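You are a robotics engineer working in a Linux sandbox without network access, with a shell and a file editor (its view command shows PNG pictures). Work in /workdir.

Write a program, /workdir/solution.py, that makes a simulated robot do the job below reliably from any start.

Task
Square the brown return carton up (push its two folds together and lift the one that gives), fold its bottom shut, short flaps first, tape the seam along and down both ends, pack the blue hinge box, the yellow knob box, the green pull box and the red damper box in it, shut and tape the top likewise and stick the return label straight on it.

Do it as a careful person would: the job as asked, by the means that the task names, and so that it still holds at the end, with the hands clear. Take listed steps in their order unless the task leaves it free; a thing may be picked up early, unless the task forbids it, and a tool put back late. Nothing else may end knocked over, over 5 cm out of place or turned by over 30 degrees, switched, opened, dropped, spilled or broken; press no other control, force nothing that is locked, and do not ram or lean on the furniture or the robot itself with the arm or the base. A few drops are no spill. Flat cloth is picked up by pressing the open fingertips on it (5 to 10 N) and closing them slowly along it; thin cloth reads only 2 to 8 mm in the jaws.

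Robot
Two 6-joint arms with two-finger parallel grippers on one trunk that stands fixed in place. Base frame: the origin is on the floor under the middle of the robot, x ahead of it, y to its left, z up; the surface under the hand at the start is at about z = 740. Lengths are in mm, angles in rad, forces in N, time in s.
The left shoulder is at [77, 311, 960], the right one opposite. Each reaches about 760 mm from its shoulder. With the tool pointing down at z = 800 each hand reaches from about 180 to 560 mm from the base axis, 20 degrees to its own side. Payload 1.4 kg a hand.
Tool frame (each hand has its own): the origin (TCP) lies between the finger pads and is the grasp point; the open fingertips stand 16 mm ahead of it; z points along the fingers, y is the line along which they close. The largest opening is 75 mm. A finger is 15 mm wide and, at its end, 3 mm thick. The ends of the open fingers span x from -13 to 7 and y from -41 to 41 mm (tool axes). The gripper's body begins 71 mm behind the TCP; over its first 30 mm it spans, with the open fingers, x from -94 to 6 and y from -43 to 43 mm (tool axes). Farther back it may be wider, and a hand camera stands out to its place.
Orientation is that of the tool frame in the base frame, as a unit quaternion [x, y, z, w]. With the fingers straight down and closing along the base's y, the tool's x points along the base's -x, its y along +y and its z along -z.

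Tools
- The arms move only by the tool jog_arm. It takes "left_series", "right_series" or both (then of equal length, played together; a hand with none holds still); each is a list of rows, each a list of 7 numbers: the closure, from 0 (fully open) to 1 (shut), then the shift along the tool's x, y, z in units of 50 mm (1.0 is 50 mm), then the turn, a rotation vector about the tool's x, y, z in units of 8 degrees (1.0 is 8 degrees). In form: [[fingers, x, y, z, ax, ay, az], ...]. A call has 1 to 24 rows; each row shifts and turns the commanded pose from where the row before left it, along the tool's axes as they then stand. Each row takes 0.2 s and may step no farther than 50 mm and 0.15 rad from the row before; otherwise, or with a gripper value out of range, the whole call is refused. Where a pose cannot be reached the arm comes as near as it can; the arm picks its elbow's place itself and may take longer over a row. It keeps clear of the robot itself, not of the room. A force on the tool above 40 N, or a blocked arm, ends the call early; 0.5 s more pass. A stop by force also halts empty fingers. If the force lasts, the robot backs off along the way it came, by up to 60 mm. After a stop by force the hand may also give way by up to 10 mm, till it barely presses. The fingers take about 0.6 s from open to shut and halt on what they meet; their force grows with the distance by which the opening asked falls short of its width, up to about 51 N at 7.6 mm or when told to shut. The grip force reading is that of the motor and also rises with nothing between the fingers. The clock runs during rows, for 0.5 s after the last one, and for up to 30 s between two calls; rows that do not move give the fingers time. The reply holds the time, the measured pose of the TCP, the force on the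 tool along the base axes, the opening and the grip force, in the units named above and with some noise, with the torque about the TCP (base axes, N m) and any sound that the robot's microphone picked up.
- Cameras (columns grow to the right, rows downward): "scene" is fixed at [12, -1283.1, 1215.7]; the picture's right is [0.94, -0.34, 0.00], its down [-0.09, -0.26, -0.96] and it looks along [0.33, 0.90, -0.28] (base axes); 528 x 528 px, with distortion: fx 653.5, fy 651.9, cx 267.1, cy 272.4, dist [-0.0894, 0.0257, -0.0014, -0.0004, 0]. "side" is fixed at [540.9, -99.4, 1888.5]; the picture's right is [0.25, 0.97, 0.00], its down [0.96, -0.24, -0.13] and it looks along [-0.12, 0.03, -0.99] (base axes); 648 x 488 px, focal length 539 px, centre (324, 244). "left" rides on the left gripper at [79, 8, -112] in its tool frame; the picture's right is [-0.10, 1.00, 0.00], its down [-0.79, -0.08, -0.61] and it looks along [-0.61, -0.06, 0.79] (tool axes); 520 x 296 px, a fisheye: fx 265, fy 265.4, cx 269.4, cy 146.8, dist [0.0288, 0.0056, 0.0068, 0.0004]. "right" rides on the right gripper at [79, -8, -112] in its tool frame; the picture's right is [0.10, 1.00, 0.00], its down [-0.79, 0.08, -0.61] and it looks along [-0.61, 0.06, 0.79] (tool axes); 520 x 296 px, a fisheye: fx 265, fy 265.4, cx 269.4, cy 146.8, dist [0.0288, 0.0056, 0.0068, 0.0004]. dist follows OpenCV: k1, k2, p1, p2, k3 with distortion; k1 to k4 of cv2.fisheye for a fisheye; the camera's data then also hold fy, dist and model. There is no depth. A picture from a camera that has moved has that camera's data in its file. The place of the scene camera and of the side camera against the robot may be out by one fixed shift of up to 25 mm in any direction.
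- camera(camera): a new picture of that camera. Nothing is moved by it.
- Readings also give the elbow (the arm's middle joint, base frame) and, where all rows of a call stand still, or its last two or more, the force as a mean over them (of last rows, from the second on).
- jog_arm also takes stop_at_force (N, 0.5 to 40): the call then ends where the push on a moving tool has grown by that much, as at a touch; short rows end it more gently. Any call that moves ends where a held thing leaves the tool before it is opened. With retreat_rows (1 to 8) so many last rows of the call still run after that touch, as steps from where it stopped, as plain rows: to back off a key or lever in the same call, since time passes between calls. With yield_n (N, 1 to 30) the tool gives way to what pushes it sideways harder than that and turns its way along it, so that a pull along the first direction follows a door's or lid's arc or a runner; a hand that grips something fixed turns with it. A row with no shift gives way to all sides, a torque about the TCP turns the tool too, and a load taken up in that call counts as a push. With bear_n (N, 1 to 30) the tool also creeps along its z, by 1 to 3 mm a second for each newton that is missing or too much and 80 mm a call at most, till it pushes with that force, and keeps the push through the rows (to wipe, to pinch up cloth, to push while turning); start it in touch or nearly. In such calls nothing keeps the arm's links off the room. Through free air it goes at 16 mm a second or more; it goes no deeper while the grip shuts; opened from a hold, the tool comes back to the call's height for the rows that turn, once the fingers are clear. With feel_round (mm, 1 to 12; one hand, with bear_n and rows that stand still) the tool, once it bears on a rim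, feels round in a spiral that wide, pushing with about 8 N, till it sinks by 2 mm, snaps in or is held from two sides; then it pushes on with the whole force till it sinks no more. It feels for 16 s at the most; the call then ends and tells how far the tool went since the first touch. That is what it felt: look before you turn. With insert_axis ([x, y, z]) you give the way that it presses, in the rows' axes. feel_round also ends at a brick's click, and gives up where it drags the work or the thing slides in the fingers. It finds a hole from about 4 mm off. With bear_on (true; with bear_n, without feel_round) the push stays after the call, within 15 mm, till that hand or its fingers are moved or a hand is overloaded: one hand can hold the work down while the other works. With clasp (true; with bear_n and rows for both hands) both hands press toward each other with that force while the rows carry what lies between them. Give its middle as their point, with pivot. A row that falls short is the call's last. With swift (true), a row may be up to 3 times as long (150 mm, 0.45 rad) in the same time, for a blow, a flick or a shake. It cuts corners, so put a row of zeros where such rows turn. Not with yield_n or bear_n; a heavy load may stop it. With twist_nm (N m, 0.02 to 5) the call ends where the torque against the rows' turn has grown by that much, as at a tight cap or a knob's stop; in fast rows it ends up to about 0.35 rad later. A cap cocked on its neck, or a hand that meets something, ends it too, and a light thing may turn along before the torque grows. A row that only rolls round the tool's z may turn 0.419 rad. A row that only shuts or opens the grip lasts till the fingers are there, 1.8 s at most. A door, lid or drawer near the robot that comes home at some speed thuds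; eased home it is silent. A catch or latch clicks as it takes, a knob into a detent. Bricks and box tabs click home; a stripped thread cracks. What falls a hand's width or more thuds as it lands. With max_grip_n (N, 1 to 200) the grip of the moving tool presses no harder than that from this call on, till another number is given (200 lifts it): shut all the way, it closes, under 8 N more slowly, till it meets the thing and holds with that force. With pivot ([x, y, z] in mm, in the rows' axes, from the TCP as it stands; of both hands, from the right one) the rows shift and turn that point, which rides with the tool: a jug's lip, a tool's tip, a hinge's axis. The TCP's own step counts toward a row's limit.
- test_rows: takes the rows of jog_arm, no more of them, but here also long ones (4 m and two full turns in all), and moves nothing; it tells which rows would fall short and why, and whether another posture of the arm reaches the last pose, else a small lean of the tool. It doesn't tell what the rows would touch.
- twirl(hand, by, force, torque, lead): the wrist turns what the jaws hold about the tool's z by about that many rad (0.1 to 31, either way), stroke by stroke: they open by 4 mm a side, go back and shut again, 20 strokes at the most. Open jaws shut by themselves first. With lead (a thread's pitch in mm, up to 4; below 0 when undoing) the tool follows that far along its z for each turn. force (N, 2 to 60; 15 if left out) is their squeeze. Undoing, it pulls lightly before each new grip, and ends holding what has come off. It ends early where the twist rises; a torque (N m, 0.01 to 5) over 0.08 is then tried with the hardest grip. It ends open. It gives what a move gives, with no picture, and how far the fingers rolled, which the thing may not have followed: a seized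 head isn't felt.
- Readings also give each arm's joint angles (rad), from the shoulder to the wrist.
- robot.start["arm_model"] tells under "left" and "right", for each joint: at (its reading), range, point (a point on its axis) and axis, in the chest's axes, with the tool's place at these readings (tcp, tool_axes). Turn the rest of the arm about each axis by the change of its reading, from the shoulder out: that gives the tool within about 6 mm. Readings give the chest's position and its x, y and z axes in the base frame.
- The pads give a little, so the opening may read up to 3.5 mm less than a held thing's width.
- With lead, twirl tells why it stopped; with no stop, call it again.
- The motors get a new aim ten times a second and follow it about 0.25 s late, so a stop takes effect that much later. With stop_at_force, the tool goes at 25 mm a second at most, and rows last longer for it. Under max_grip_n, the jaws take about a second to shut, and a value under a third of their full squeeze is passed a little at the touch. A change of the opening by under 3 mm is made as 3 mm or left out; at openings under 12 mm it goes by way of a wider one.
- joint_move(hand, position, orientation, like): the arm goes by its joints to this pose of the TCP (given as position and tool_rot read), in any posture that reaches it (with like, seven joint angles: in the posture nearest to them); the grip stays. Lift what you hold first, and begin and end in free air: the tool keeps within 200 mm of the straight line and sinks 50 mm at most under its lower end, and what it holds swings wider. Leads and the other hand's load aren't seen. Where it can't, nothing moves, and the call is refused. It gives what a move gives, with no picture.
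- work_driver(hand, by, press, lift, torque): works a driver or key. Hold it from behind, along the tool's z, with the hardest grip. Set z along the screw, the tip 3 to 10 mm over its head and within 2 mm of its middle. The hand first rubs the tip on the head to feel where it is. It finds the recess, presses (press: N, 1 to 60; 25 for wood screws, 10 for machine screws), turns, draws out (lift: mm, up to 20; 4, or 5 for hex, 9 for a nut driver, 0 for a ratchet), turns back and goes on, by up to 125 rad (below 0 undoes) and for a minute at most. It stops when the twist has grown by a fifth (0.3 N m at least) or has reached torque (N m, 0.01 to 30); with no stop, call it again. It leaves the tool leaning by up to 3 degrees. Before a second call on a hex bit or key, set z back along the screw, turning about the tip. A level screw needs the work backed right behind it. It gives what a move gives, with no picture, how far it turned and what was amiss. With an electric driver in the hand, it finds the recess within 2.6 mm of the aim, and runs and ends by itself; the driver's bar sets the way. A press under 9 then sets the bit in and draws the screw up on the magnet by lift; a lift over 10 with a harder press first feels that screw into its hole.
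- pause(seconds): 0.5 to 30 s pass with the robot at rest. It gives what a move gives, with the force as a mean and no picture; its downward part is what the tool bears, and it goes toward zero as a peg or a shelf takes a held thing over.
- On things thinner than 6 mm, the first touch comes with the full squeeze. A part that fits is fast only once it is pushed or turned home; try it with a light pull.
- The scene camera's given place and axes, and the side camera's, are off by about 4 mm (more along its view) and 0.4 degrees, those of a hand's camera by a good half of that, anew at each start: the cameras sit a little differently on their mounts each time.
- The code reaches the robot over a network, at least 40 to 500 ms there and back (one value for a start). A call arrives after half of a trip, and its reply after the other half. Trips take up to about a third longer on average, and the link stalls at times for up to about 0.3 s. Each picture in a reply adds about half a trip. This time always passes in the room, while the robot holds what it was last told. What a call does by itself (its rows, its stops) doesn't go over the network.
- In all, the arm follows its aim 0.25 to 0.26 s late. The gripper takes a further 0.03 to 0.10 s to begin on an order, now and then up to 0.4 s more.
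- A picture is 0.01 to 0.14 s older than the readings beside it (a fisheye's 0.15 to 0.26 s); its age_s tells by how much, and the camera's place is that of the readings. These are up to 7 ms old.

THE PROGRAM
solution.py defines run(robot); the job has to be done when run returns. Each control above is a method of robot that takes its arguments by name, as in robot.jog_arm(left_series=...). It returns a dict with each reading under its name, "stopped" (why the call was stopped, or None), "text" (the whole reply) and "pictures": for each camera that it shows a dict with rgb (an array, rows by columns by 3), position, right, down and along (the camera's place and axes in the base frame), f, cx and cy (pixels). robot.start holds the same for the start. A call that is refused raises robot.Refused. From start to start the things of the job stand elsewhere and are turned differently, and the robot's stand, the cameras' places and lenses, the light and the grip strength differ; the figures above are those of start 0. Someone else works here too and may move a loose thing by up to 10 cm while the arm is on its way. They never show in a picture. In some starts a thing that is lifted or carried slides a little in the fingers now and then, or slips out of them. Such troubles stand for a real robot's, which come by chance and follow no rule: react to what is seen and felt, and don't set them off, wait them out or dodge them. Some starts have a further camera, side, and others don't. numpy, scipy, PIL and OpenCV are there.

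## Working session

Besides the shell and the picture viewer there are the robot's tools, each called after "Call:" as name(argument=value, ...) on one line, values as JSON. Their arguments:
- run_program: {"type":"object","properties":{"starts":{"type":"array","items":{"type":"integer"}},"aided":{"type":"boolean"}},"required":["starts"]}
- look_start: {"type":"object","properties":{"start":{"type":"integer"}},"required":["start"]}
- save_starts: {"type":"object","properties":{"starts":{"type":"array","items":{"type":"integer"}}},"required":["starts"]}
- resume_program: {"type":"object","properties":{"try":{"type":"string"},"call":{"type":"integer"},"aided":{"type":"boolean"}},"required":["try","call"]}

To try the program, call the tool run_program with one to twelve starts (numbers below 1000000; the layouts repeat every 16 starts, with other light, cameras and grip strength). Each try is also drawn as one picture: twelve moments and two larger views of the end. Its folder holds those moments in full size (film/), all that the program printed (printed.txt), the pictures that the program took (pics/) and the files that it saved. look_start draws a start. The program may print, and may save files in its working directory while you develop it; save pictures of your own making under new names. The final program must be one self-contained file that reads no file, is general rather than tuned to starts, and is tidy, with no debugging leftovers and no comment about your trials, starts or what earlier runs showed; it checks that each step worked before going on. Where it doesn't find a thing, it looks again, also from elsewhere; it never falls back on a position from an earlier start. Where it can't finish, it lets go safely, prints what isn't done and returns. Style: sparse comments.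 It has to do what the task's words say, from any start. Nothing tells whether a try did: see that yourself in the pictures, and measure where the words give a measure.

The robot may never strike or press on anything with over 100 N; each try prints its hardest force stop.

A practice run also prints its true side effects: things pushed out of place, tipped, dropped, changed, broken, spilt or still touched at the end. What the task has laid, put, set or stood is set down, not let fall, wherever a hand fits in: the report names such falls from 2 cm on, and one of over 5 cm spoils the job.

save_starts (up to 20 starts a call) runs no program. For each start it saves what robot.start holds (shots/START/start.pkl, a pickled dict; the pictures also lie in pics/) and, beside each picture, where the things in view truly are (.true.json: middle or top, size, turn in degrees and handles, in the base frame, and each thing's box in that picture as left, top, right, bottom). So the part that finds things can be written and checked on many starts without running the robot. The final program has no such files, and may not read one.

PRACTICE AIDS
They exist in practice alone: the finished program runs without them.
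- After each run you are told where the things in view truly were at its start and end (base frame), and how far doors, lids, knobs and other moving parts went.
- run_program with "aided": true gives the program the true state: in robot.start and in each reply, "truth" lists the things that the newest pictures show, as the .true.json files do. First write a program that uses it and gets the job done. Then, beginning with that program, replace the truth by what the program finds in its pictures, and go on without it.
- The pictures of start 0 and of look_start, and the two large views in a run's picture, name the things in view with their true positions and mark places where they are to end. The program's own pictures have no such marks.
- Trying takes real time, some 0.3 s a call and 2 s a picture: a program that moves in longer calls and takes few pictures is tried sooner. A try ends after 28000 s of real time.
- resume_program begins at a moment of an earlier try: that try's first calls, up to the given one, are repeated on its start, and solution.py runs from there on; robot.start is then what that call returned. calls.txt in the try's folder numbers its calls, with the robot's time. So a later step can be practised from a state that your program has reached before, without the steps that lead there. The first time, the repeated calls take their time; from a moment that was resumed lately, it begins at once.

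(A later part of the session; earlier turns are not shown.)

Call:
run_program(starts=[37,41,32,33,38,42,46,47], aided=true)

```text
start 37: the program ran to its end; ended at 2127 s after 1312 calls; force stops 0; side effects: none; picture: runs/088_start37/film.png
truly, at the start (base frame, mm): brown return carton middle [468.0, 136.0, 742.0], turned -88.0 degrees; blue hinge box middle [472.0, 442.0, 759.0], turned 97.0 degrees; brown return carton inside top [423.0, 134.0, 818.0], turned -88.0 degrees; yellow knob box middle [338.0, 335.0, 759.0], turned 26.0 degrees; green pull box middle [653.0, 244.0, 755.0], turned 67.0 degrees; red damper box middle [328.0, 497.0, 754.0], turned -33.0 degrees; return label middle [412.0, -404.0, 815.0], turned -74.0 degrees; brown return carton back bottom flap middle [384.0, -17.0, 751.0], turned to 0.0 degrees (shut 90.0, open 0.0); brown return carton left bottom flap middle [382.0, 168.0, 748.0], turned to 0.0 degrees (shut 90.0, open 0.0); brown return carton front bottom flap middle [379.0, 133.0, 742.0], turned to 0.0 degrees (shut 90.0, open 0.0); brown return carton back wall middle [473.0, -14.0, 751.0], turned to 178.0 degrees (shut 90.0, open 0.0); brown return carton left wall middle [467.0, 171.0, 748.0], turned to 2.0 degrees (shut 90.0, open 0.0); brown return carton back top flap middle [562.0, -11.0, 751.0], turned to 0.0 degrees (shut 90.0, open 0.0); brown return carton left top flap middle [552.0, 174.0, 748.0], turned to 0.0 degrees (shut 90.0, open 0.0); red tape gun middle [519.0, -200.0, 769.0], turned 5.0 degrees; brown return carton front top flap middle [557.0, 139.0, 742.0], turned to 0.0 degrees (shut 90.0, open 0.0)
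truly, at the end (base frame, mm): brown return carton middle [504.0, 22.0, 792.0], turned -91.0 degrees; blue hinge box middle [456.0, 35.0, 766.0], turned -91.0 degrees; brown return carton inside top [427.0, 23.0, 748.0], turned -91.0 degrees; yellow knob box middle [456.0, 34.0, 804.0], turned -92.0 degrees; green pull box middle [393.0, 33.0, 762.0], turned 88.0 degrees; red damper box middle [398.0, 37.0, 791.0], turned 89.0 degrees; return label middle [390.0, 25.0, 845.0], turned 1.0 degrees; label feeder middle [437.0, -397.0, 777.0], turned -74.0 degrees; brown return carton left wall middle [428.0, 136.0, 792.0], turned to 91.1 degrees (shut 90.0, open 0.0); brown return carton left top flap middle [427.0, 98.0, 839.0], turned to 89.9 degrees (shut 90.0, open 0.0); red tape gun middle [513.0, -199.0, 769.0], turned 5.0 degrees; brown return carton right wall middle [426.0, -88.0, 792.0], turned to 91.1 degrees (shut 90.0, open 0.0)
truly, parts that move: brown return carton back bottom flap turns from 90 (shut) to 0 (open) degrees: 0 at the start, -9.8 to 90.5 on the way, 90 at the end; brown return carton left bottom flap turns from 90 (shut) to 0 (open) degrees: 0 at the start, 0 to 154.3 on the way, 89.7 at the end; brown return carton front bottom flap turns from 90 (shut) to 0 (open) degrees: 0 at the start, -1.1 to 90.5 on the way, 90 at the end; brown return carton back wall turns from 90 (shut) to 0 (open) degrees: 178 at the start, 45.7 to 178 on the way, 88.9 at the end; brown return carton left wall turns from 90 (shut) to 0 (open) degrees: 2 at the start, 2 to 134.3 on the way, 91.1 at the end; brown return carton back top flap turns from 90 (shut) to 0 (open) degrees: 0 at the start, -1.8 to 90.3 on the way, 90.2 at the end; brown return carton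 left top flap turns from 90 (shut) to 0 (open) degrees: 0 at the start, -1 to 101.1 on the way, 89.9 at the end; brown return carton front top flap turns from 90 (shut) to 0 (open) degrees: 0 at the start, -8.8 to 90.4 on the way, 90.2 at the end

start 41: the program ran to its end; ended at 1143 s after 668 calls; force stops 0; side effects: none; picture: runs/088_start41/film.png
truly, at the start (base frame, mm): brown return carton middle [465.0, 133.0, 742.0], turned -2.0 degrees; blue hinge box middle [600.0, 519.0, 759.0], turned -106.0 degrees; brown return carton inside top [464.0, 88.0, 818.0], turned -2.0 degrees; yellow knob box middle [451.0, 505.0, 759.0], turned 176.0 degrees; green pull box middle [532.0, 364.0, 755.0], turned -153.0 degrees; red damper box middle [316.0, 469.0, 754.0], turned -67.0 degrees; return label middle [445.0, -322.0, 815.0], turned -108.0 degrees; label feeder middle [470.0, -330.0, 777.0], turned -108.0 degrees; brown return carton left top flap middle [433.0, 219.0, 748.0], turned to 0.0 degrees (shut 90.0, open 0.0); brown return carton front top flap middle [468.0, 222.0, 742.0], turned to 0.0 degrees (shut 90.0, open 0.0); brown return carton left wall middle [430.0, 134.0, 748.0], turned to 2.0 degrees (shut 90.0, open 0.0); red tape gun middle [539.0, -117.0, 769.0], turned 12.0 degrees; brown return carton left bottom flap middle [428.0, 49.0, 748.0], turned to 0.0 degrees (shut 90.0, open 0.0); brown return carton front bottom flap middle [463.0, 44.0, 742.0], turned to 0.0 degrees (shut 90.0, open 0.0)
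truly, at the end (base frame, mm): brown return carton middle [336.0, 211.0, 866.0], turned -74.0 degrees; blue hinge box middle [600.0, 519.0, 759.0], turned -106.0 degrees; brown return carton inside top [410.0, 232.0, 911.0], turned -74.0 degrees; yellow knob box middle [451.0, 505.0, 759.0], turned 176.0 degrees; green pull box middle [532.0, 364.0, 755.0], turned -153.0 degrees; red damper box middle [316.0, 469.0, 754.0], turned -67.0 degrees; return label middle [445.0, -322.0, 815.0], turned -108.0 degrees; brown return carton left wall middle [380.0, 339.0, 866.0], turned to 89.4 degrees (shut 90.0, open 0.0); brown return carton left bottom flap middle [390.0, 302.0, 911.0], turned to 93.3 degrees (shut 90.0, open 0.0); label feeder middle [470.0, -330.0, 777.0], turned -108.0 degrees; brown return carton left top flap middle [380.0, 339.0, 782.0], turned to 0.0 degrees (shut 90.0, open 0.0); red tape gun middle [310.0, -379.0, 769.0], turned -90.0 degrees; brown return carton front bottom flap middle [373.0, 221.0, 917.0], turned to 90.4 degrees (shut 90.0, open 0.0); brown return carton back bottom flap middle [447.0, 241.0, 917.0], turned to 90.5 degrees (shut 90.0, open 0.0); brown return carton back wall middle [484.0, 251.0, 866.0], turned to 90.6 degrees (shut 90.0, open 0.0); brown return carton front top flap middle [335.0, 211.0, 778.0], turned to -1.4 degrees (shut 90.0, open 0.0)
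truly, parts that move: brown return carton left top flap turns from 90 (shut) to 0 (open) degrees: 0 at the start, 0 to 0 on the way, 0 at the end; brown return carton front top flap turns from 90 (shut) to 0 (open) degrees: 0 at the start, -1.4 to 5.5 on the way, -1.4 at the end; brown return carton left wall turns from 90 (shut) to 0 (open) degrees: 2 at the start, 2 to 132.6 on the way, 89.4 at the end; brown return carton left bottom flap turns from 90 (shut) to 0 (open) degrees: 0 at the start, 0 to 153.8 on the way, 93.3 at the end; brown return carton front bottom flap turns from 90 (shut) to 0 (open) degrees: 0 at the start, -1.3 to 90.8 on the way, 90.4 at the end; brown return carton back wall turns from 90 (shut) to 0 (open) degrees: 178 at the start, 47.4 to 178 on the way, 90.6 at the end; brown return carton back top flap turns from 90 (shut) to 0 (open) degrees: 0 at the start, -1 to 8 on the way, 1.4 at the end; brown return carton back bottom flap turns from 90 (shut) to 0 (open) degrees: 0 at the start, -9.7 to 90.8 on the way, 90.5 at the end

start 32: the program ran to its end; ended at 912 s after 493 calls; force stops 0; side effects: none; picture: runs/088_start32/film.png
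truly, at the start (base frame, mm): brown return carton middle [417.0, -74.0, 742.0], turned -14.0 degrees; blue hinge box middle [365.0, 320.0, 759.0], turned 141.0 degrees; brown return carton inside top [406.0, -117.0, 818.0], turned -14.0 degrees; yellow knob box middle [632.0, 295.0, 759.0], turned -140.0 degrees; green pull box middle [611.0, 143.0, 755.0], turned -161.0 degrees; red damper box middle [434.0, 185.0, 754.0], turned -39.0 degrees; return label middle [471.0, -536.0, 815.0], turned -78.0 degrees; label feeder middle [496.0, -530.0, 777.0], turned -78.0 degrees; red tape gun middle [468.0, -315.0, 769.0], turned -12.0 degrees; brown return carton left bottom flap middle [362.0, -148.0, 748.0], turned to 0.0 degrees (shut 90.0, open 0.0); brown return carton front bottom flap middle [395.0, -160.0, 742.0], turned to 0.0 degrees (shut 90.0, open 0.0)
truly, at the end (base frame, mm): brown return carton middle [390.0, -82.0, 866.0], turned -88.0 degrees; blue hinge box middle [365.0, 320.0, 759.0], turned 141.0 degrees; brown return carton inside top [467.0, -79.0, 911.0], turned -88.0 degrees; yellow knob box middle [632.0, 295.0, 759.0], turned -140.0 degrees; green pull box middle [533.0, 340.0, 755.0], turned -176.0 degrees; red damper box middle [470.0, 264.0, 754.0], turned -5.0 degrees; return label middle [471.0, -536.0, 815.0], turned -78.0 degrees; brown return carton front bottom flap middle [390.0, -82.0, 955.0], turned to -0.0 degrees (shut 90.0, open 0.0); brown return carton left bottom flap middle [464.0, -5.0, 911.0], turned to 93.9 degrees (shut 90.0, open 0.0); brown return carton right bottom flap middle [470.0, -152.0, 911.0], turned to 93.8 degrees (shut 90.0, open 0.0); brown return carton back bottom flap middle [543.0, -75.0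, 955.0], turned to 1.5 degrees (shut 90.0, open 0.0); brown return carton left wall middle [462.0, 33.0, 866.0], turned to 90.1 degrees (shut 90.0, open 0.0); brown return carton right wall middle [472.0, -190.0, 866.0], turned to 90.1 degrees (shut 90.0, open 0.0); brown return carton front top flap middle [390.0, -82.0, 778.0], turned to 0.3 degrees (shut 90.0, open 0.0); brown return carton back wall middle [544.0, -75.0, 866.0], turned to 89.9 degrees (shut 90.0, open 0.0); brown return carton left top flap middle [462.0, 33.0, 782.0], turned to -0.0 degrees (shut 90.0, open 0.0)
truly, parts that move: brown return carton left bottom flap turns from 90 (shut) to 0 (open) degrees: 0 at the start, 0 to 154.2 on the way, 93.9 at the end; brown return carton front bottom flap turns from 90 (shut) to 0 (open) degrees: 0 at the start, -1 to 0 on the way, -0 at the end; brown return carton back bottom flap turns from 90 (shut) to 0 (open) degrees: 0 at the start, -10 to 4.2 on the way, 1.5 at the end; brown return carton left top flap turns from 90 (shut) to 0 (open) degrees: 0 at the start, 0 to 0 on the way, -0 at the end; brown return carton front top flap turns from 90 (shut) to 0 (open) degrees: 0 at the start, 0 to 0.5 on the way, 0.3 at the end; brown return carton left wall turns from 90 (shut) to 0 (open) degrees: 2 at the start, 2 to 135 on the way, 90.1 at the end; brown return carton back top flap turns from 90 (shut) to 0 (open) degrees: 0 at the start, -0.6 to 2.7 on the way, 0.8 at the end; brown return carton back wall turns from 90 (shut) to 0 (open) degrees: 178 at the start, 45 to 178 on the way, 89.9 at the end

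start 33: the program ran to its end; ended at 2478 s after 1515 calls; force stops 0; side effects: none; picture: runs/088_start33/film.png
truly, at the start (base frame, mm): brown return carton middle [509.0, 154.0, 742.0], turned -93.0 degrees; blue hinge box middle [502.0, 345.0, 759.0], turned 64.0 degrees; brown return carton inside top [464.0, 156.0, 818.0], turned -93.0 degrees; yellow knob box middle [750.0, 413.0, 759.0], turned 97.0 degrees; green pull box middle [523.0, 512.0, 755.0], turned -48.0 degrees; red damper box middle [682.0, 186.0, 754.0], turned 134.0 degrees; return label middle [572.0, -398.0, 815.0], turned -61.0 degrees; brown return carton back bottom flap middle [413.0, 9.0, 751.0], turned to 0.0 degrees (shut 90.0, open 0.0); brown return carton right bottom flap middle [416.0, -27.0, 744.0], turned to -0.0 degrees (shut 90.0, open 0.0); brown return carton front bottom flap middle [420.0, 158.0, 742.0], turned to 0.0 degrees (shut 90.0, open 0.0); brown return carton back wall middle [502.0, 5.0, 751.0], turned to 178.0 degrees (shut 90.0, open 0.0); brown return carton right wall middle [501.0, -31.0, 744.0], turned to 2.0 degrees (shut 90.0, open 0.0); brown return carton left bottom flap middle [425.0, 193.0, 748.0], turned to 0.0 degrees (shut 90.0, open 0.0); brown return carton left wall middle [510.0, 189.0, 748.0], turned to 2.0 degrees (shut 90.0, open 0.0); brown return carton back top flap middle [591.0, 1.0, 751.0], turned to 0.0 degrees (shut 90.0, open 0.0); brown return carton right top flap middle [585.0, -34.0, 744.0], turned to -0.0 degrees (shut 90.0, open 0.0)
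truly, at the end (base frame, mm): brown return carton middle [506.0, -26.0, 792.0], turned -90.0 degrees; blue hinge box middle [457.0, -13.0, 765.0], turned -90.0 degrees; brown return carton inside top [429.0, -27.0, 748.0], turned -90.0 degrees; yellow knob box middle [460.0, -16.0, 803.0], turned -89.0 degrees; green pull box middle [397.0, -17.0, 762.0], turned 90.0 degrees; red damper box middle [400.0, -14.0, 791.0], turned 91.0 degrees; return label middle [404.0, -33.0, 845.0], turned 0.0 degrees; label feeder middle [595.0, -386.0, 777.0], turned -61.0 degrees; brown return carton right wall middle [430.0, -138.0, 792.0], turned to 90.7 degrees (shut 90.0, open 0.0); brown return carton right top flap middle [430.0, -100.0, 837.0], turned to 93.8 degrees (shut 90.0, open 0.0); brown return carton left wall middle [428.0, 86.0, 792.0], turned to 90.7 degrees (shut 90.0, open 0.0)
truly, parts that move: brown return carton back bottom flap turns from 90 (shut) to 0 (open) degrees: 0 at the start, -8.7 to 90.5 on the way, 90 at the end; brown return carton right bottom flap turns from 90 (shut) to 0 (open) degrees: -0 at the start, -0 to 153.2 on the way, 89.7 at the end; brown return carton front bottom flap turns from 90 (shut) to 0 (open) degrees: 0 at the start, -1.5 to 90.6 on the way, 90 at the end; brown return carton back wall turns from 90 (shut) to 0 (open) degrees: 178 at the start, 47.5 to 178 on the way, 89.3 at the end; brown return carton right wall turns from 90 (shut) to 0 (open) degrees: 2 at the start, 2 to 132.5 on the way, 90.7 at the end; brown return carton left bottom flap turns from 90 (shut) to 0 (open) degrees: 0 at the start, 0 to 154.2 on the way, 89.7 at the end; brown return carton left wall turns from 90 (shut) to 0 (open) degrees: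 2 at the start, 2 to 132.5 on the way, 90.7 at the end; brown return carton back top flap turns from 90 (shut) to 0 (open) degrees: 0 at the start, -1 to 90.3 on the way, 90.2 at the end

start 38: the program ran to its end; ended at 2220 s after 1371 calls; force stops 0; side effects: none; picture: runs/088_start38/film.png
truly, at the start (base frame, mm): brown return carton middle [421.0, 267.0, 742.0], turned -86.0 degrees; blue hinge box middle [695.0, 253.0, 759.0], turned -84.0 degrees; brown return carton inside top [377.0, 264.0, 818.0], turned -86.0 degrees; yellow knob box middle [387.0, 462.0, 759.0], turned 8.0 degrees; green pull box middle [488.0, 476.0, 755.0], turned 85.0 degrees; red damper box middle [632.0, 503.0, 754.0], turned 7.0 degrees; return label middle [472.0, -346.0, 815.0], turned -71.0 degrees; brown return carton back bottom flap middle [344.0, 111.0, 751.0], turned to 0.0 degrees (shut 90.0, open 0.0); brown return carton left bottom flap middle [334.0, 296.0, 748.0], turned to 0.0 degrees (shut 90.0, open 0.0); brown return carton back wall middle [432.0, 118.0, 751.0], turned to 178.0 degrees (shut 90.0, open 0.0); brown return carton left wall middle [419.0, 302.0, 748.0], turned to 2.0 degrees (shut 90.0, open 0.0); brown return carton front bottom flap middle [333.0, 261.0, 742.0], turned to 0.0 degrees (shut 90.0, open 0.0); brown return carton left top flap middle [503.0, 308.0, 748.0], turned to 0.0 degrees (shut 90.0, open 0.0); brown return carton back top flap middle [521.0, 124.0, 751.0], turned to 0.0 degrees (shut 90.0, open 0.0); brown return carton front top flap middle [510.0, 274.0, 742.0], turned to 0.0 degrees (shut 90.0, open 0.0); red tape gun middle [545.0, -106.0, 769.0], turned 20.0 degrees
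truly, at the end (base frame, mm): blue hinge box middle [458.0, 137.0, 765.0], turned 90.0 degrees; brown return carton inside top [430.0, 121.0, 748.0], turned -90.0 degrees; yellow knob box middle [457.0, 134.0, 803.0], turned -89.0 degrees; green pull box middle [399.0, 132.0, 762.0], turned -91.0 degrees; red damper box middle [399.0, 134.0, 791.0], turned -90.0 degrees; return label middle [392.0, 117.0, 845.0], turned 0.0 degrees; label feeder middle [496.0, -337.0, 777.0], turned -71.0 degrees; brown return carton left wall middle [430.0, 232.0, 792.0], turned to 89.7 degrees (shut 90.0, open 0.0); brown return carton left top flap middle [430.0, 194.0, 839.0], turned to 89.9 degrees (shut 90.0, open 0.0); brown return carton back top flap middle [392.0, 120.0, 843.0], turned to 90.2 degrees (shut 90.0, open 0.0); brown return carton left bottom flap middle [430.0, 194.0, 745.0], turned to 89.7 degrees (shut 90.0, open 0.0); brown return carton back wall middle [353.0, 120.0, 792.0], turned to 90.3 degrees (shut 90.0, open 0.0); brown return carton front top flap middle [469.0, 121.0, 843.0], turned to 90.2 degrees (shut 90.0, open 0.0); brown return carton back bottom flap middle [392.0, 120.0, 742.0], turned to 90.0 degrees (shut 90.0, open 0.0)
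truly, parts that move: brown return carton back bottom flap turns from 90 (shut) to 0 (open) degrees: 0 at the start, -8.9 to 90.6 on the way, 90 at the end; brown return carton left bottom flap turns from 90 (shut) to 0 (open) degrees: 0 at the start, 0 to 153.7 on the way, 89.7 at the end; brown return carton back wall turns from 90 (shut) to 0 (open) degrees: 178 at the start, 47 to 178 on the way, 90.3 at the end; brown return carton left wall turns from 90 (shut) to 0 (open) degrees: 2 at the start, 2 to 133 on the way, 89.7 at the end; brown return carton front bottom flap turns from 90 (shut) to 0 (open) degrees: 0 at the start, -1.1 to 90.7 on the way, 90 at the end; brown return carton left top flap turns from 90 (shut) to 0 (open) degrees: 0 at the start, -4 to 100.9 on the way, 89.9 at the end; brown return carton back top flap turns from 90 (shut) to 0 (open) degrees: 0 at the start, -3 to 90.4 on the way, 90.2 at the end; brown return carton front top flap turns from 90 (shut) to 0 (open) degrees: 0 at the start, -8.6 to 90.4 on the way, 90.2 at the end

start 42: the program ran to its end; ended at 2313 s after 1276 calls; force stops 0; side effects: none; picture: runs/088_start42/film.png
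truly, at the start (base frame, mm): brown return carton middle [416.0, 11.0, 742.0], turned -95.0 degrees; blue hinge box middle [383.0, 306.0, 759.0], turned 113.0 degrees; brown return carton inside top [371.0, 15.0, 818.0], turned -95.0 degrees; yellow knob box middle [424.0, 434.0, 759.0], turned 30.0 degrees; green pull box middle [517.0, 305.0, 755.0], turned 124.0 degrees; red damper box middle [265.0, 289.0, 754.0], turned 118.0 degrees; return label middle [461.0, -487.0, 815.0], turned -78.0 degrees; brown return carton left bottom flap middle [334.0, 54.0, 748.0], turned to 0.0 degrees (shut 90.0, open 0.0); label feeder middle [486.0, -481.0, 777.0], turned -78.0 degrees; brown return carton left wall middle [419.0, 46.0, 748.0], turned to 2.0 degrees (shut 90.0, open 0.0); brown return carton front bottom flap middle [327.0, 19.0, 742.0], turned to 0.0 degrees (shut 90.0, open 0.0); red tape gun middle [470.0, -325.0, 769.0], turned 0.0 degrees; brown return carton left top flap middle [504.0, 39.0, 748.0], turned to 0.0 degrees (shut 90.0, open 0.0); brown return carton right bottom flap middle [314.0, -165.0, 744.0], turned to -0.0 degrees (shut 90.0, open 0.0); brown return carton right wall middle [399.0, -173.0, 744.0], turned to 2.0 degrees (shut 90.0, open 0.0); brown return carton front top flap middle [504.0, 3.0, 742.0], turned to 0.0 degrees (shut 90.0, open 0.0)
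truly, at the end (base frame, mm): brown return carton middle [513.0, -16.0, 792.0], turned -90.0 degrees; blue hinge box middle [465.0, -3.0, 766.0], turned -91.0 degrees; brown return carton inside top [437.0, -16.0, 748.0], turned -90.0 degrees; yellow knob box middle [467.0, -1.0, 804.0], turned -91.0 degrees; green pull box middle [405.0, -10.0, 762.0], turned -89.0 degrees; red damper box middle [409.0, -3.0, 791.0], turned -90.0 degrees; return label middle [404.0, -16.0, 845.0], turned 2.0 degrees; label feeder middle [486.0, -481.0, 777.0], turned -78.0 degrees; red tape gun middle [470.0, -325.0, 769.0], turned 1.0 degrees; brown return carton right wall middle [436.0, -127.0, 792.0], turned to 90.5 degrees (shut 90.0, open 0.0); brown return carton right top flap middle [437.0, -89.0, 837.0], turned to 93.2 degrees (shut 90.0, open 0.0); brown return carton left wall middle [437.0, 96.0, 792.0], turned to 90.5 degrees (shut 90.0, open 0.0)
truly, parts that move: brown return carton left bottom flap turns from 90 (shut) to 0 (open) degrees: 0 at the start, 0 to 154.3 on the way, 89.7 at the end; brown return carton left wall turns from 90 (shut) to 0 (open) degrees: 2 at the start, 2 to 134.8 on the way, 90.5 at the end; brown return carton front bottom flap turns from 90 (shut) to 0 (open) degrees: 0 at the start, -1.3 to 90.5 on the way, 90 at the end; brown return carton left top flap turns from 90 (shut) to 0 (open) degrees: 0 at the start, -1.1 to 100.9 on the way, 89.9 at the end; brown return carton right bottom flap turns from 90 (shut) to 0 (open) degrees: -0 at the start, -0 to 154.2 on the way, 89.7 at the end; brown return carton right wall turns from 90 (shut) to 0 (open) degrees: 2 at the start, 2 to 134.8 on the way, 90.5 at the end; brown return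 carton front top flap turns from 90 (shut) to 0 (open) degrees: 0 at the start, -9.7 to 90.4 on the way, 90.2 at the end; brown return carton back bottom flap turns from 90 (shut) to 0 (open) degrees: 0 at the start, -10.5 to 90.6 on the way, 90 at the end

start 46: the program ran to its end; ended at 2644 s after 1357 calls; force stops 0; side effects: rc gun on the floor; picture: runs/088_start46/film.png
truly, at the start (base frame, mm): brown return carton middle [460.0, 101.0, 742.0], turned -102.0 degrees; blue hinge box middle [371.0, 365.0, 759.0], turned -2.0 degrees; brown return carton inside top [416.0, 110.0, 818.0], turned -102.0 degrees; yellow knob box middle [491.0, 294.0, 759.0], turned 118.0 degrees; green pull box middle [617.0, 329.0, 755.0], turned -30.0 degrees; red damper box middle [679.0, 219.0, 754.0], turned 100.0 degrees; return label middle [680.0, -436.0, 815.0], turned -89.0 degrees; brown return carton back bottom flap middle [342.0, -27.0, 751.0], turned to 0.0 degrees (shut 90.0, open 0.0); brown return carton right bottom flap middle [339.0, -62.0, 744.0], turned to -0.0 degrees (shut 90.0, open 0.0); brown return carton back wall middle [429.0, -45.0, 751.0], turned to 178.0 degrees (shut 90.0, open 0.0); brown return carton front bottom flap middle [373.0, 120.0, 742.0], turned to 0.0 degrees (shut 90.0, open 0.0); brown return carton left bottom flap middle [384.0, 153.0, 748.0], turned to 0.0 degrees (shut 90.0, open 0.0); brown return carton back top flap middle [516.0, -64.0, 751.0], turned to 0.0 degrees (shut 90.0, open 0.0); brown return carton left wall middle [467.0, 136.0, 748.0], turned to 2.0 degrees (shut 90.0, open 0.0); brown return carton front top flap middle [547.0, 83.0, 742.0], turned to 0.0 degrees (shut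 90.0, open 0.0); brown return carton left top flap middle [550.0, 118.0, 748.0], turned to 0.0 degrees (shut 90.0, open 0.0)
truly, at the end (base frame, mm): brown return carton middle [533.0, -75.0, 792.0], turned -83.0 degrees; blue hinge box middle [483.0, -67.0, 765.0], turned -83.0 degrees; brown return carton inside top [457.0, -84.0, 748.0], turned -83.0 degrees; yellow knob box middle [483.0, -65.0, 803.0], turned -84.0 degrees; green pull box middle [423.0, -79.0, 762.0], turned -84.0 degrees; red damper box middle [422.0, -74.0, 791.0], turned -83.0 degrees; return label middle [680.0, -436.0, 815.0], turned -89.0 degrees; brown return carton back top flap middle [410.0, -89.0, 866.0], turned to 52.3 degrees (shut 90.0, open 0.0); brown return carton left top flap middle [448.0, -10.0, 841.0], turned to 87.2 degrees (shut 90.0, open 0.0); brown return carton front top flap middle [503.0, -78.0, 866.0], turned to 53.0 degrees (shut 90.0, open 0.0); brown return carton back wall middle [380.0, -92.0, 792.0], turned to 90.0 degrees (shut 90.0, open 0.0); brown return carton right top flap middle [465.0, -157.0, 837.0], turned to 93.4 degrees (shut 90.0, open 0.0); brown return carton left wall middle [443.0, 28.0, 792.0], turned to 90.0 degrees (shut 90.0, open 0.0); brown return carton back bottom flap middle [418.0, -88.0, 742.0], turned to 90.0 degrees (shut 90.0, open 0.0); brown return carton left bottom flap middle [448.0, -10.0, 745.0], turned to 89.7 degrees (shut 90.0, open 0.0); brown return carton front bottom flap middle [495.0, -79.0, 742.0], turned to 90.0 degrees (shut 90.0, open 0.0)
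truly, parts that move: brown return carton back bottom flap turns from 90 (shut) to 0 (open) degrees: 0 at the start, -10.5 to 90.6 on the way, 90 at the end; brown return carton right bottom flap turns from 90 (shut) to 0 (open) degrees: -0 at the start, -0 to 153.8 on the way, 89.7 at the end; brown return carton back wall turns from 90 (shut) to 0 (open) degrees: 178 at the start, 46.2 to 178 on the way, 90 at the end; brown return carton front bottom flap turns from 90 (shut) to 0 (open) degrees: 0 at the start, -1 to 90.7 on the way, 90 at the end; brown return carton left bottom flap turns from 90 (shut) to 0 (open) degrees: 0 at the start, 0 to 154.5 on the way, 89.7 at the end; brown return carton back top flap turns from 90 (shut) to 0 (open) degrees: 0 at the start, -0.6 to 90.3 on the way, 52.3 at the end; brown return carton left wall turns from 90 (shut) to 0 (open) degrees: 2 at the start, 2 to 133.8 on the way, 90 at the end; brown return carton front top flap turns from 90 (shut) to 0 (open) degrees: 0 at the start, -7.1 to 90.3 on the way, 53 at the end

start 47: the program ran to its end; ended at 1231 s after 736 calls; force stops 1, the hardest at 40 N; side effects: none; picture: runs/088_start47/film.png
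truly, at the start (base frame, mm): blue hinge box middle [363.0, 513.0, 759.0], turned -101.0 degrees; brown return carton inside top [395.0, 160.0, 818.0], turned -90.0 degrees; yellow knob box middle [456.0, 558.0, 759.0], turned 101.0 degrees; green pull box middle [642.0, 350.0, 755.0], turned -172.0 degrees; red damper box middle [511.0, 418.0, 754.0], turned 86.0 degrees; return label middle [525.0, -355.0, 815.0], turned -90.0 degrees; brown return carton back bottom flap middle [351.0, 10.0, 751.0], turned to 0.0 degrees (shut 90.0, open 0.0); brown return carton right bottom flap middle [355.0, -25.0, 744.0], turned to -0.0 degrees (shut 90.0, open 0.0); brown return carton back wall middle [440.0, 10.0, 751.0], turned to 178.0 degrees (shut 90.0, open 0.0); brown return carton right wall middle [440.0, -25.0, 744.0], turned to 2.0 degrees (shut 90.0, open 0.0); brown return carton front bottom flap middle [351.0, 160.0, 742.0], turned to 0.0 degrees (shut 90.0, open 0.0); brown return carton left bottom flap middle [355.0, 195.0, 748.0], turned to 0.0 degrees (shut 90.0, open 0.0); brown return carton back top flap middle [529.0, 10.0, 751.0], turned to 0.0 degrees (shut 90.0, open 0.0); brown return carton right top flap middle [525.0, -25.0, 744.0], turned to -0.0 degrees (shut 90.0, open 0.0); brown return carton left wall middle [440.0, 195.0, 748.0], turned to 2.0 degrees (shut 90.0, open 0.0); red tape gun middle [474.0, -206.0, 769.0], turned 10.0 degrees
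truly, at the end (base frame, mm): brown return carton middle [386.0, -86.0, 866.0], turned -85.0 degrees; blue hinge box middle [363.0, 513.0, 759.0], turned -101.0 degrees; yellow knob box middle [456.0, 558.0, 759.0], turned 101.0 degrees; green pull box middle [642.0, 350.0, 755.0], turned -172.0 degrees; red damper box middle [511.0, 418.0, 754.0], turned 86.0 degrees; return label middle [555.0, -355.0, 815.0], turned -94.0 degrees; brown return carton front bottom flap middle [416.0, -83.0, 940.0], turned to 53.4 degrees (shut 90.0, open 0.0); brown return carton left bottom flap middle [455.0, -9.0, 911.0], turned to 93.6 degrees (shut 90.0, open 0.0); brown return carton back bottom flap middle [509.0, -81.0, 940.0], turned to 53.1 degrees (shut 90.0, open 0.0); brown return carton right bottom flap middle [471.0, -155.0, 911.0], turned to 93.6 degrees (shut 90.0, open 0.0); brown return carton left wall middle [453.0, 29.0, 866.0], turned to 87.6 degrees (shut 90.0, open 0.0); brown return carton front top flap middle [387.0, -86.0, 778.0], turned to 0.9 degrees (shut 90.0, open 0.0); brown return carton right wall middle [473.0, -193.0, 866.0], turned to 87.6 degrees (shut 90.0, open 0.0); brown return carton back wall middle [539.0, -78.0, 866.0], turned to 92.4 degrees (shut 90.0, open 0.0); brown return carton left top flap middle [453.0, 29.0, 782.0], turned to 0.0 degrees (shut 90.0, open 0.0); brown return carton right top flap middle [472.0, -193.0, 782.0], turned to -0.0 degrees (shut 90.0, open 0.0)
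truly, parts that move: brown return carton back bottom flap turns from 90 (shut) to 0 (open) degrees: 0 at the start, -9.6 to 90.5 on the way, 53.1 at the end; brown return carton right bottom flap turns from 90 (shut) to 0 (open) degrees: -0 at the start, -0 to 154.1 on the way, 93.6 at the end; brown return carton back wall turns from 90 (shut) to 0 (open) degrees: 178 at the start, 47.1 to 178 on the way, 92.4 at the end; brown return carton right wall turns from 90 (shut) to 0 (open) degrees: 2 at the start, 2 to 132.9 on the way, 87.6 at the end; brown return carton front bottom flap turns from 90 (shut) to 0 (open) degrees: 0 at the start, -1.1 to 90.6 on the way, 53.4 at the end; brown return carton left bottom flap turns from 90 (shut) to 0 (open) degrees: 0 at the start, 0 to 154.2 on the way, 93.6 at the end; brown return carton back top flap turns from 90 (shut) to 0 (open) degrees: 0 at the start, -0.4 to 4.2 on the way, 0.5 at the end; brown return carton right top flap turns from 90 (shut) to 0 (open) degrees: -0 at the start, -0 to -0 on the way, -0 at the end
```

```bash
cd /workdir; ./lg 088 - zz "TROUBLE|AGAIN|MISS|Error|tape \[|leant|stopped" | cut -c1-170
```

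```text
== 088_start32
207 MISS the green has moved
393 TROUBLE a place is out of the left arm's reach ['<lambda>', 'fold_long', 'crease_long', 'travel']
418 AGAIN a place is out of the left arm's reach
418 TROUBLE a place is out of the left arm's reach ['<lambda>', 'fold_long', 'crease_long', 'travel']
443 AGAIN a place is out of the left arm's reach
443 TROUBLE a place is out of the left arm's reach ['<lambda>', 'fold_long', 'crease_long', 'travel']
468 AGAIN a place is out of the left arm's reach
468 TROUBLE a place is out of the left arm's reach ['<lambda>', 'fold_long', 'crease_long', 'travel']
493 AGAIN a place is out of the left arm's reach
== 088_start33
505 tape [100 100 100]
666 stopped in row 10 (right hand): the arm was blocked; the commanded pose is now the measured one
1340 tape [100 100 100]
1435 MISS the label was missed
== 088_start37
486 tape [100 100 100]
1017 MISS the gun slid in the fingers
1175 tape [100 85 100]
== 088_start38
506 tape [100 100 100]
1236 tape [100 100 100]
== 088_start41
585 TROUBLE the carton is not to be seen ['<lambda>', 'tape', 'find_carton']
== 088_start42
504 tape [100 100 100]
1138 tape [100 100 100]
== 088_start46
485 tape [100 100 100]
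1032 stopped in row 18 (right hand): the held thing left the tool; the commanded pose is now the measured one heard: thud
1032 MISS stopped in row 18 (right hand): the held thing left the tool; the commanded pose is now the measured one
1090 TROUBLE the gun is not to be seen ['<lambda>', 'tape', 'start_tape', 'handle', 'raise_gun', 'take_gun']
1116 AGAIN the gun is not to be seen
1171 TROUBLE the gun is not to be seen ['<lambda>', 'tape', 'start_tape', 'handle', 'raise_gun', 'take_gun']
1196 AGAIN the gun is not to be seen
1251 TROUBLE the gun is not to be seen ['<lambda>', 'tape', 'start_tape', 'handle', 'raise_gun', 'take_gun']
1276 AGAIN the gun is not to be seen
1332 TROUBLE the gun is not to be seen ['<lambda>', 'tape', 'start_tape', 'handle', 'raise_gun', 'take_gun']
1357 AGAIN the gun is not to be seen
== 088_start47
182 MISS the carton has moved
390 stopped in row 23 (right hand): the arm was blocked; the commanded pose is now the measured one
392 stopped in row 6 (right hand): the arm was blocked; the commanded pose is now the measured one
394 stopped in row 6 (right hand): the arm was blocked; the commanded pose is now the measured one
394 TROUBLE stopped in row 6 (right hand): the arm was blocked; the commanded pose is now the measured one ['<lambda>', 'tape', 'start_tape', 'handle'
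426 AGAIN stopped in row 6 (right hand): the arm was blocked; the commanded pose is now the measured one
446 MISS the gun was missed
467 MISS the gun was missed
488 MISS the gun was missed
509 MISS the gun was missed
531 MISS the gun was missed
553 MISS the gun was missed
555 TROUBLE the gun cannot be kept in the hand ['<lambda>', 'tape', 'start_tape', 'handle']
580 AGAIN the gun cannot be kept in the hand
632 stopped in row 23 (right hand): the arm was blocked; the commanded pose is now the measured one
634 stopped in row 5 (right hand): the arm was blocked; the commanded pose is now the measured one
636 stopped in row 6 (right hand): the arm was blocked; the commanded pose is now the measured one
636 TROUBLE stopped in row 6 (right hand): the arm was blocked; the commanded pose is now the measured one ['<lambda>', 'tape', 'start_tape', 'handle'
668 AGAIN stopped in row 6 (right hand): the arm was blocked; the commanded pose is now the measured one
687 MISS the gun was missed
708 MISS the gun was missed
709 stopped in row 1 (right hand): the force on the tool passed its limit at 40 N (the readings are from after the stop); the commanded pose is now th
709 TROUBLE stopped in row 1 (right hand): the force on the tool passed its limit at 40 N (the readings are from after the stop); the commanded pose i
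736 AGAIN stopped in row 1 (right hand): the force on the tool passed its limit at 40 N (the readings are from after the stop); the commanded pose is 
prog.Trouble: stopped in row 1 (right hand): the force on the tool passed its limit at 40 N (the readings are from after the stop); the commanded pose
```

```bash
cd /workdir && ./lg 088_start41 long zz | grep -v "rip" | cut -c1-150 | head -24; ./lg 088_start41 long zz "rip|snap" | tr '\n' ' '; echo; ./lg 088_start46 long2 zz | head -9;  ./lg 088_start47 long zz | head -16
```

```text
== 088_start41
372 off [4.2 -5. 1.2]
384 found gun [309 -378 -90] err [0 0 0] q88
387 found gun hover [310 -382 -90] err [1 -3 0] q78
391 gun r [293 -325 762] miss [0 0 0] [0 0 0] F [-1 -1 1] o 22
397 hub 10384 0.04
400 flattened l [439 -54 911] miss [9 -6 9] [-2 -2 0] F [-1 1 19] o 37
401 carton [373 -77 866] yaw -82 tilt 90 | bb 91 bt 2 fb 90 ft 2 lb 94 lw 90 rb 94 rw 90 | red tape gun [479 -285 1103] -74.5 93
436 roller [-25 -115 -31] (-75, 12, 70, 0, 12) [10.8 5.1 0. ] [0. 0. 0.]
468 roller [0 129 0] (130.5, 0, 15, 90, 0) [0.3 -0.5 -0.9] [0. 0. 0.]
473 roller [-1 129 -3] (130.5, -10, 0, 90, 0) [0.4 -0.1 -2. ] [0. 0. 0.]
473 hold [0. 20. 0.] [70 -12 -71]
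479 hold l [432 -40 872] miss [15 -10 48] [-4 -5 0] F [-1 1 0] o 0
480 carton [340 167 866] yaw -74 tilt 90 | bb 90 bt 1 fb 90 lb 93 lw 89 rb 93 rw 90 | red tape gun [410 196 977] -82.5 92
495 roller [5 118 -26] (125.5, -58, 0, 90, 0) [0.2 0.9 -12. ] [8. -5.4 0. ]
495 hold l [452 -57 880] miss [-5 7 40] [1 -2 0] F [0 0 0] o 0
496 carton [349 169 866] yaw -74 tilt 90 | bb 91 bt 8 fb 90 lb 93 lw 90 rb 94 rw 90 | red tape gun [423 177 975] -86.5 96
527 shell [537 52 28 -2 93 89 94 84] err [134 -183 12 -2 3 -5 3 -9] q18
553 shell [468 21 18 -3 92 81 92 91] err [65 -213 2 -3 1 -13 2 -3] q19
585 shell [517 -184 2 -5 94 98 93 86] err [114 -418 -15 -4 4 4 3 -7] q18
585 TROUBLE the carton is not to be seen ['<lambda>', 'tape', 'find_carton']
610 shell [328 -244 3 -1 -14 86 2 90] err [-75 -478 -14 0 -104 -8 -88 -3] q16
636 shell [327 -181 -25 2 16 96 49 95] err [-76 -415 -42 3 -74 3 -41 1] q16
668 shell [541 84 39 5 58 90 50 88] err [138 -150 22 6 -32 -4 -40 -5] q18
== 088_start41 410 heard: rip 414 heard: rip 417 heard: rip 420 heard: rip 434 heard: rip, snap 
== 088_start46
1009 off [1.5 3.5 1.9]
1021 found gun [340 -415 -79] err [3 0 0] q86
1024 found gun hover [341 -413 -79] err [4 2 0] q86
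1028 gun r [313 -361 762] miss [1 0 0] [0 0 0] F [-1 -1 0] o 22
1032 stopped in row 18 (right hand): the held thing left the tool; the commanded pose is now the measured one heard: thud
1032 MISS stopped in row 18 (right hand): the held thing left the tool; the commanded pose is now the measured one
1033 heard: thud, thud, thud
1047 found gun [319 -509 -90] err [-14 -94 -11] q26
== 088_start47
369 off [-7.3 -2.3 1.8]
381 found gun [327 -402 -80] err [-1 -2 0] q81
384 found gun hover [329 -406 -80] err [2 -6 0] q77
386 gun r [301 -354 762] miss [1 0 0] [0 0 0] F [0 0 4] o 22
390 stopped in row 23 (right hand): the arm was blocked; the commanded pose is now the measured one
392 stopped in row 6 (right hand): the arm was blocked; the commanded pose is now the measured one
394 stopped in row 6 (right hand): the arm was blocked; the commanded pose is now the measured one
394 TROUBLE stopped in row 6 (right hand): the arm was blocked; the commanded pose is now the measured one ['<lambda>', 'tape', 'start_tape', 'handle'
426 shell [439 -87 7 0 57 96 56 96] err [2 -1 0 0 3 3 3 2] q57
426 AGAIN stopped in row 6 (right hand): the arm was blocked; the commanded pose is now the measured one
426 off [-6. -1.8 1.7]
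438 found gun [359 -393 -77] err [0 -2 0] q82
442 found gun hover [360 -391 -76] err [1 0 0] q84
446 gun r [364 -352 799] miss [-34 11 -37] [3 5 1] F [-8 1 27] o 0
446 MISS the gun was missed
```

```bash
cd /workdir && sed -n '1026,1034p' runs/088_start46/calls.txt | cut -c1-300; sed -n '386,396p' runs/088_start47/calls.txt | cut -c1-300; ls runs/088_start47/pics | wc -l; ls runs/088_start47/film; cat sheet.py sv.py
```

```text
1026 2029.6 s jog_arm
1027 2030.8 s jog_arm
1028 2032.2 s jog_arm
1029 2033.6 s pause
1030 2034.1 s camera
1031 2036.9 s jog_arm
1032 2041.3 s jog_arm
1033 2043.0 s jog_arm
1034 2044.2 s jog_arm
386 696.0 s jog_arm
387 697.1 s pause
388 697.2 s camera
389 699.5 s jog_arm
390 705.4 s jog_arm
391 706.2 s joint_move
392 708.7 s jog_arm
393 709.5 s joint_move
394 711.8 s jog_arm
395 712.6 s joint_move
396 713.4 s jog_arm
354
00_0s.png
01_51s.png
02_89s.png
03_143s.png
04_263s.png
05_386s.png
06_532s.png
07_610s.png
08_709s.png
09_879s.png
10_1031s.png
11_1231s.png
import sys,glob,cv2,pickle,numpy as np
# sheet.py run cols scale [pattern...]
import os; os.path.exists("/workdir/v/a.png") and os.remove("/workdir/v/a.png")
run=sorted(glob.glob('/workdir/runs/'+sys.argv[1].replace('L','')+'*'))[-1]; cols=int(sys.argv[2]); sc=float(sys.argv[3])
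fs=[]
for p in sys.argv[4:] or ['']:
    fs+=sorted(glob.glob(f'{run}/film/{p[1:]}*.png')) if p.startswith('f') else sorted(glob.glob(f'{run}/shot_*{p}*.pkl'))
ims=[]
for f in fs:
    im=cv2.imread(f) if f.endswith('png') else pickle.load(open(f,'rb'))['rgb'][:,:,::-1].copy()
    im=cv2.resize(im,None,fx=sc,fy=sc,interpolation=cv2.INTER_CUBIC if sc>1 else cv2.INTER_AREA)
    cv2.putText(im,f.split('/')[-1].replace('shot_','')[:-4],(3,15),0,.5,(0,255,0),2); ims.append(im)
rows=[]
for i in range(0,len(ims),cols):
    r=ims[i:i+cols]; H=max(x.shape[0] for x in r)
    rows.append(np.hstack([np.pad(x,((0,H-x.shape[0]),(0,0),(0,0))) for x in r]))
W=max(r.shape[1] for r in rows)
cv2.imwrite('/workdir/v/a.png',np.vstack([np.pad(r,((0,0),(0,W-r.shape[1]),(0,0))) for r in rows]))
from dev import *
import warnings; warnings.simplefilter('ignore')
def load(st):
    f=f'/workdir/v/sv{st}.pkl'
    if os.path.exists(f): return pickle.load(open(f,'rb'))
    arms,V,T,s0=pickle.load(open(sorted(glob.glob(f'/workdir/runs/*_start{st}/survey.pkl'))[-1],'rb'))
    T['pts']=calibrate(arms,V); whiten(V)
    pickle.dump((arms,V,T,s0),open(f,'wb')); return arms,V,T,s0
def grid(ims,cols,sc=1,rgb=True):
    ims=[cv2.resize(np.clip(i,0,255).astype('u1'),None,fx=sc,fy=sc,interpolation=cv2.INTER_AREA if sc<1 else cv2.INTER_CUBIC) for i in ims]
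    ims=[np.dstack([i]*3) if i.ndim==2 else i for i in ims]
    while len(ims)%cols: ims.append(ims[0]*0)
    cv2.imwrite('/workdir/v/a.png',np.vstack([np.hstack(ims[i:i+cols]) for i in range(0,len(ims),cols)])[:,:,::-1])
def sample(v,P,img=None):
    uv=v.project(P).astype('f4'); c=cv2.remap((v.rgb if img is None else img).astype('f4'),uv[...,0],uv[...,1],cv2.INTER_LINEAR)
    ok=cv2.remap(v.free,uv[...,0],uv[...,1],cv2.INTER_NEAREST)>0
    c[~ok]=np.nan; return c
def ortho(V,pl,z,hx,hy,res=.6,el=.6,far=520):
    a,b=np.mgrid[hy:-hy:-res,-hx:hx:res]; G=pl(np.stack([b,a,a*0],-1)); G[...,2]=z
    S=np.array([sample(v,G) for v in V if unit(v.eye.p-G.mean((0,1)))[2]>el and norm(v.eye.p-pl.p)<far])
    M=np.nan_to_num(np.nanmedian(S,0))
    for x in range(-(hx//50)*50,hx,50): M[:8,int((x+hx)/res)]=(0,255,0) if x else (255,0,0)
    for y in range(-(hy//50)*50,hy,50): M[min(int((hy-y)/res),len(M)-1),:8]=(0,255,0) if y else (255,0,0)
    return M
P=lambda t: place(*t['centre'],t['yaw'])
def overlay(v,pl,size=70,sc=4,col=(0,255,255),all_=False):
    c=v.project(pl.reshape(-1,3).mean(0)); w,h=(size if isinstance(size,tuple) else (size,size)); x0,y0=int(c[0]-w/2),int(c[1]-h/2)
    im=np.pad(v.rgb,((400,400),(400,400),(0,0)))[max(y0+400,0):y0+400+h,max(x0+400,0):x0+400+w]
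    if im.shape[:2]!=(h,w): return np.zeros((int(h*sc),int(w*sc),3),'u1')
    im=cv2.resize(im,None,fx=sc,fy=sc,interpolation=cv2.INTER_CUBIC)
    W=(CORNERS[:,None]+np.linspace(0,1,9)[:,None]*SIDES[:,None]).reshape(-1,3); Q=(W@pl).reshape(-1,3)
    vis=depth(v.eye.p,unit(Q-v.eye.p),pl)>norm(Q-v.eye.p,axis=1)-3
    for p in ((v.project(Q[vis|all_])-(x0,y0)+.5)*sc-.5): cv2.circle(im,np.round(p).astype(int).tolist(),1,col,-1)
    return im
```

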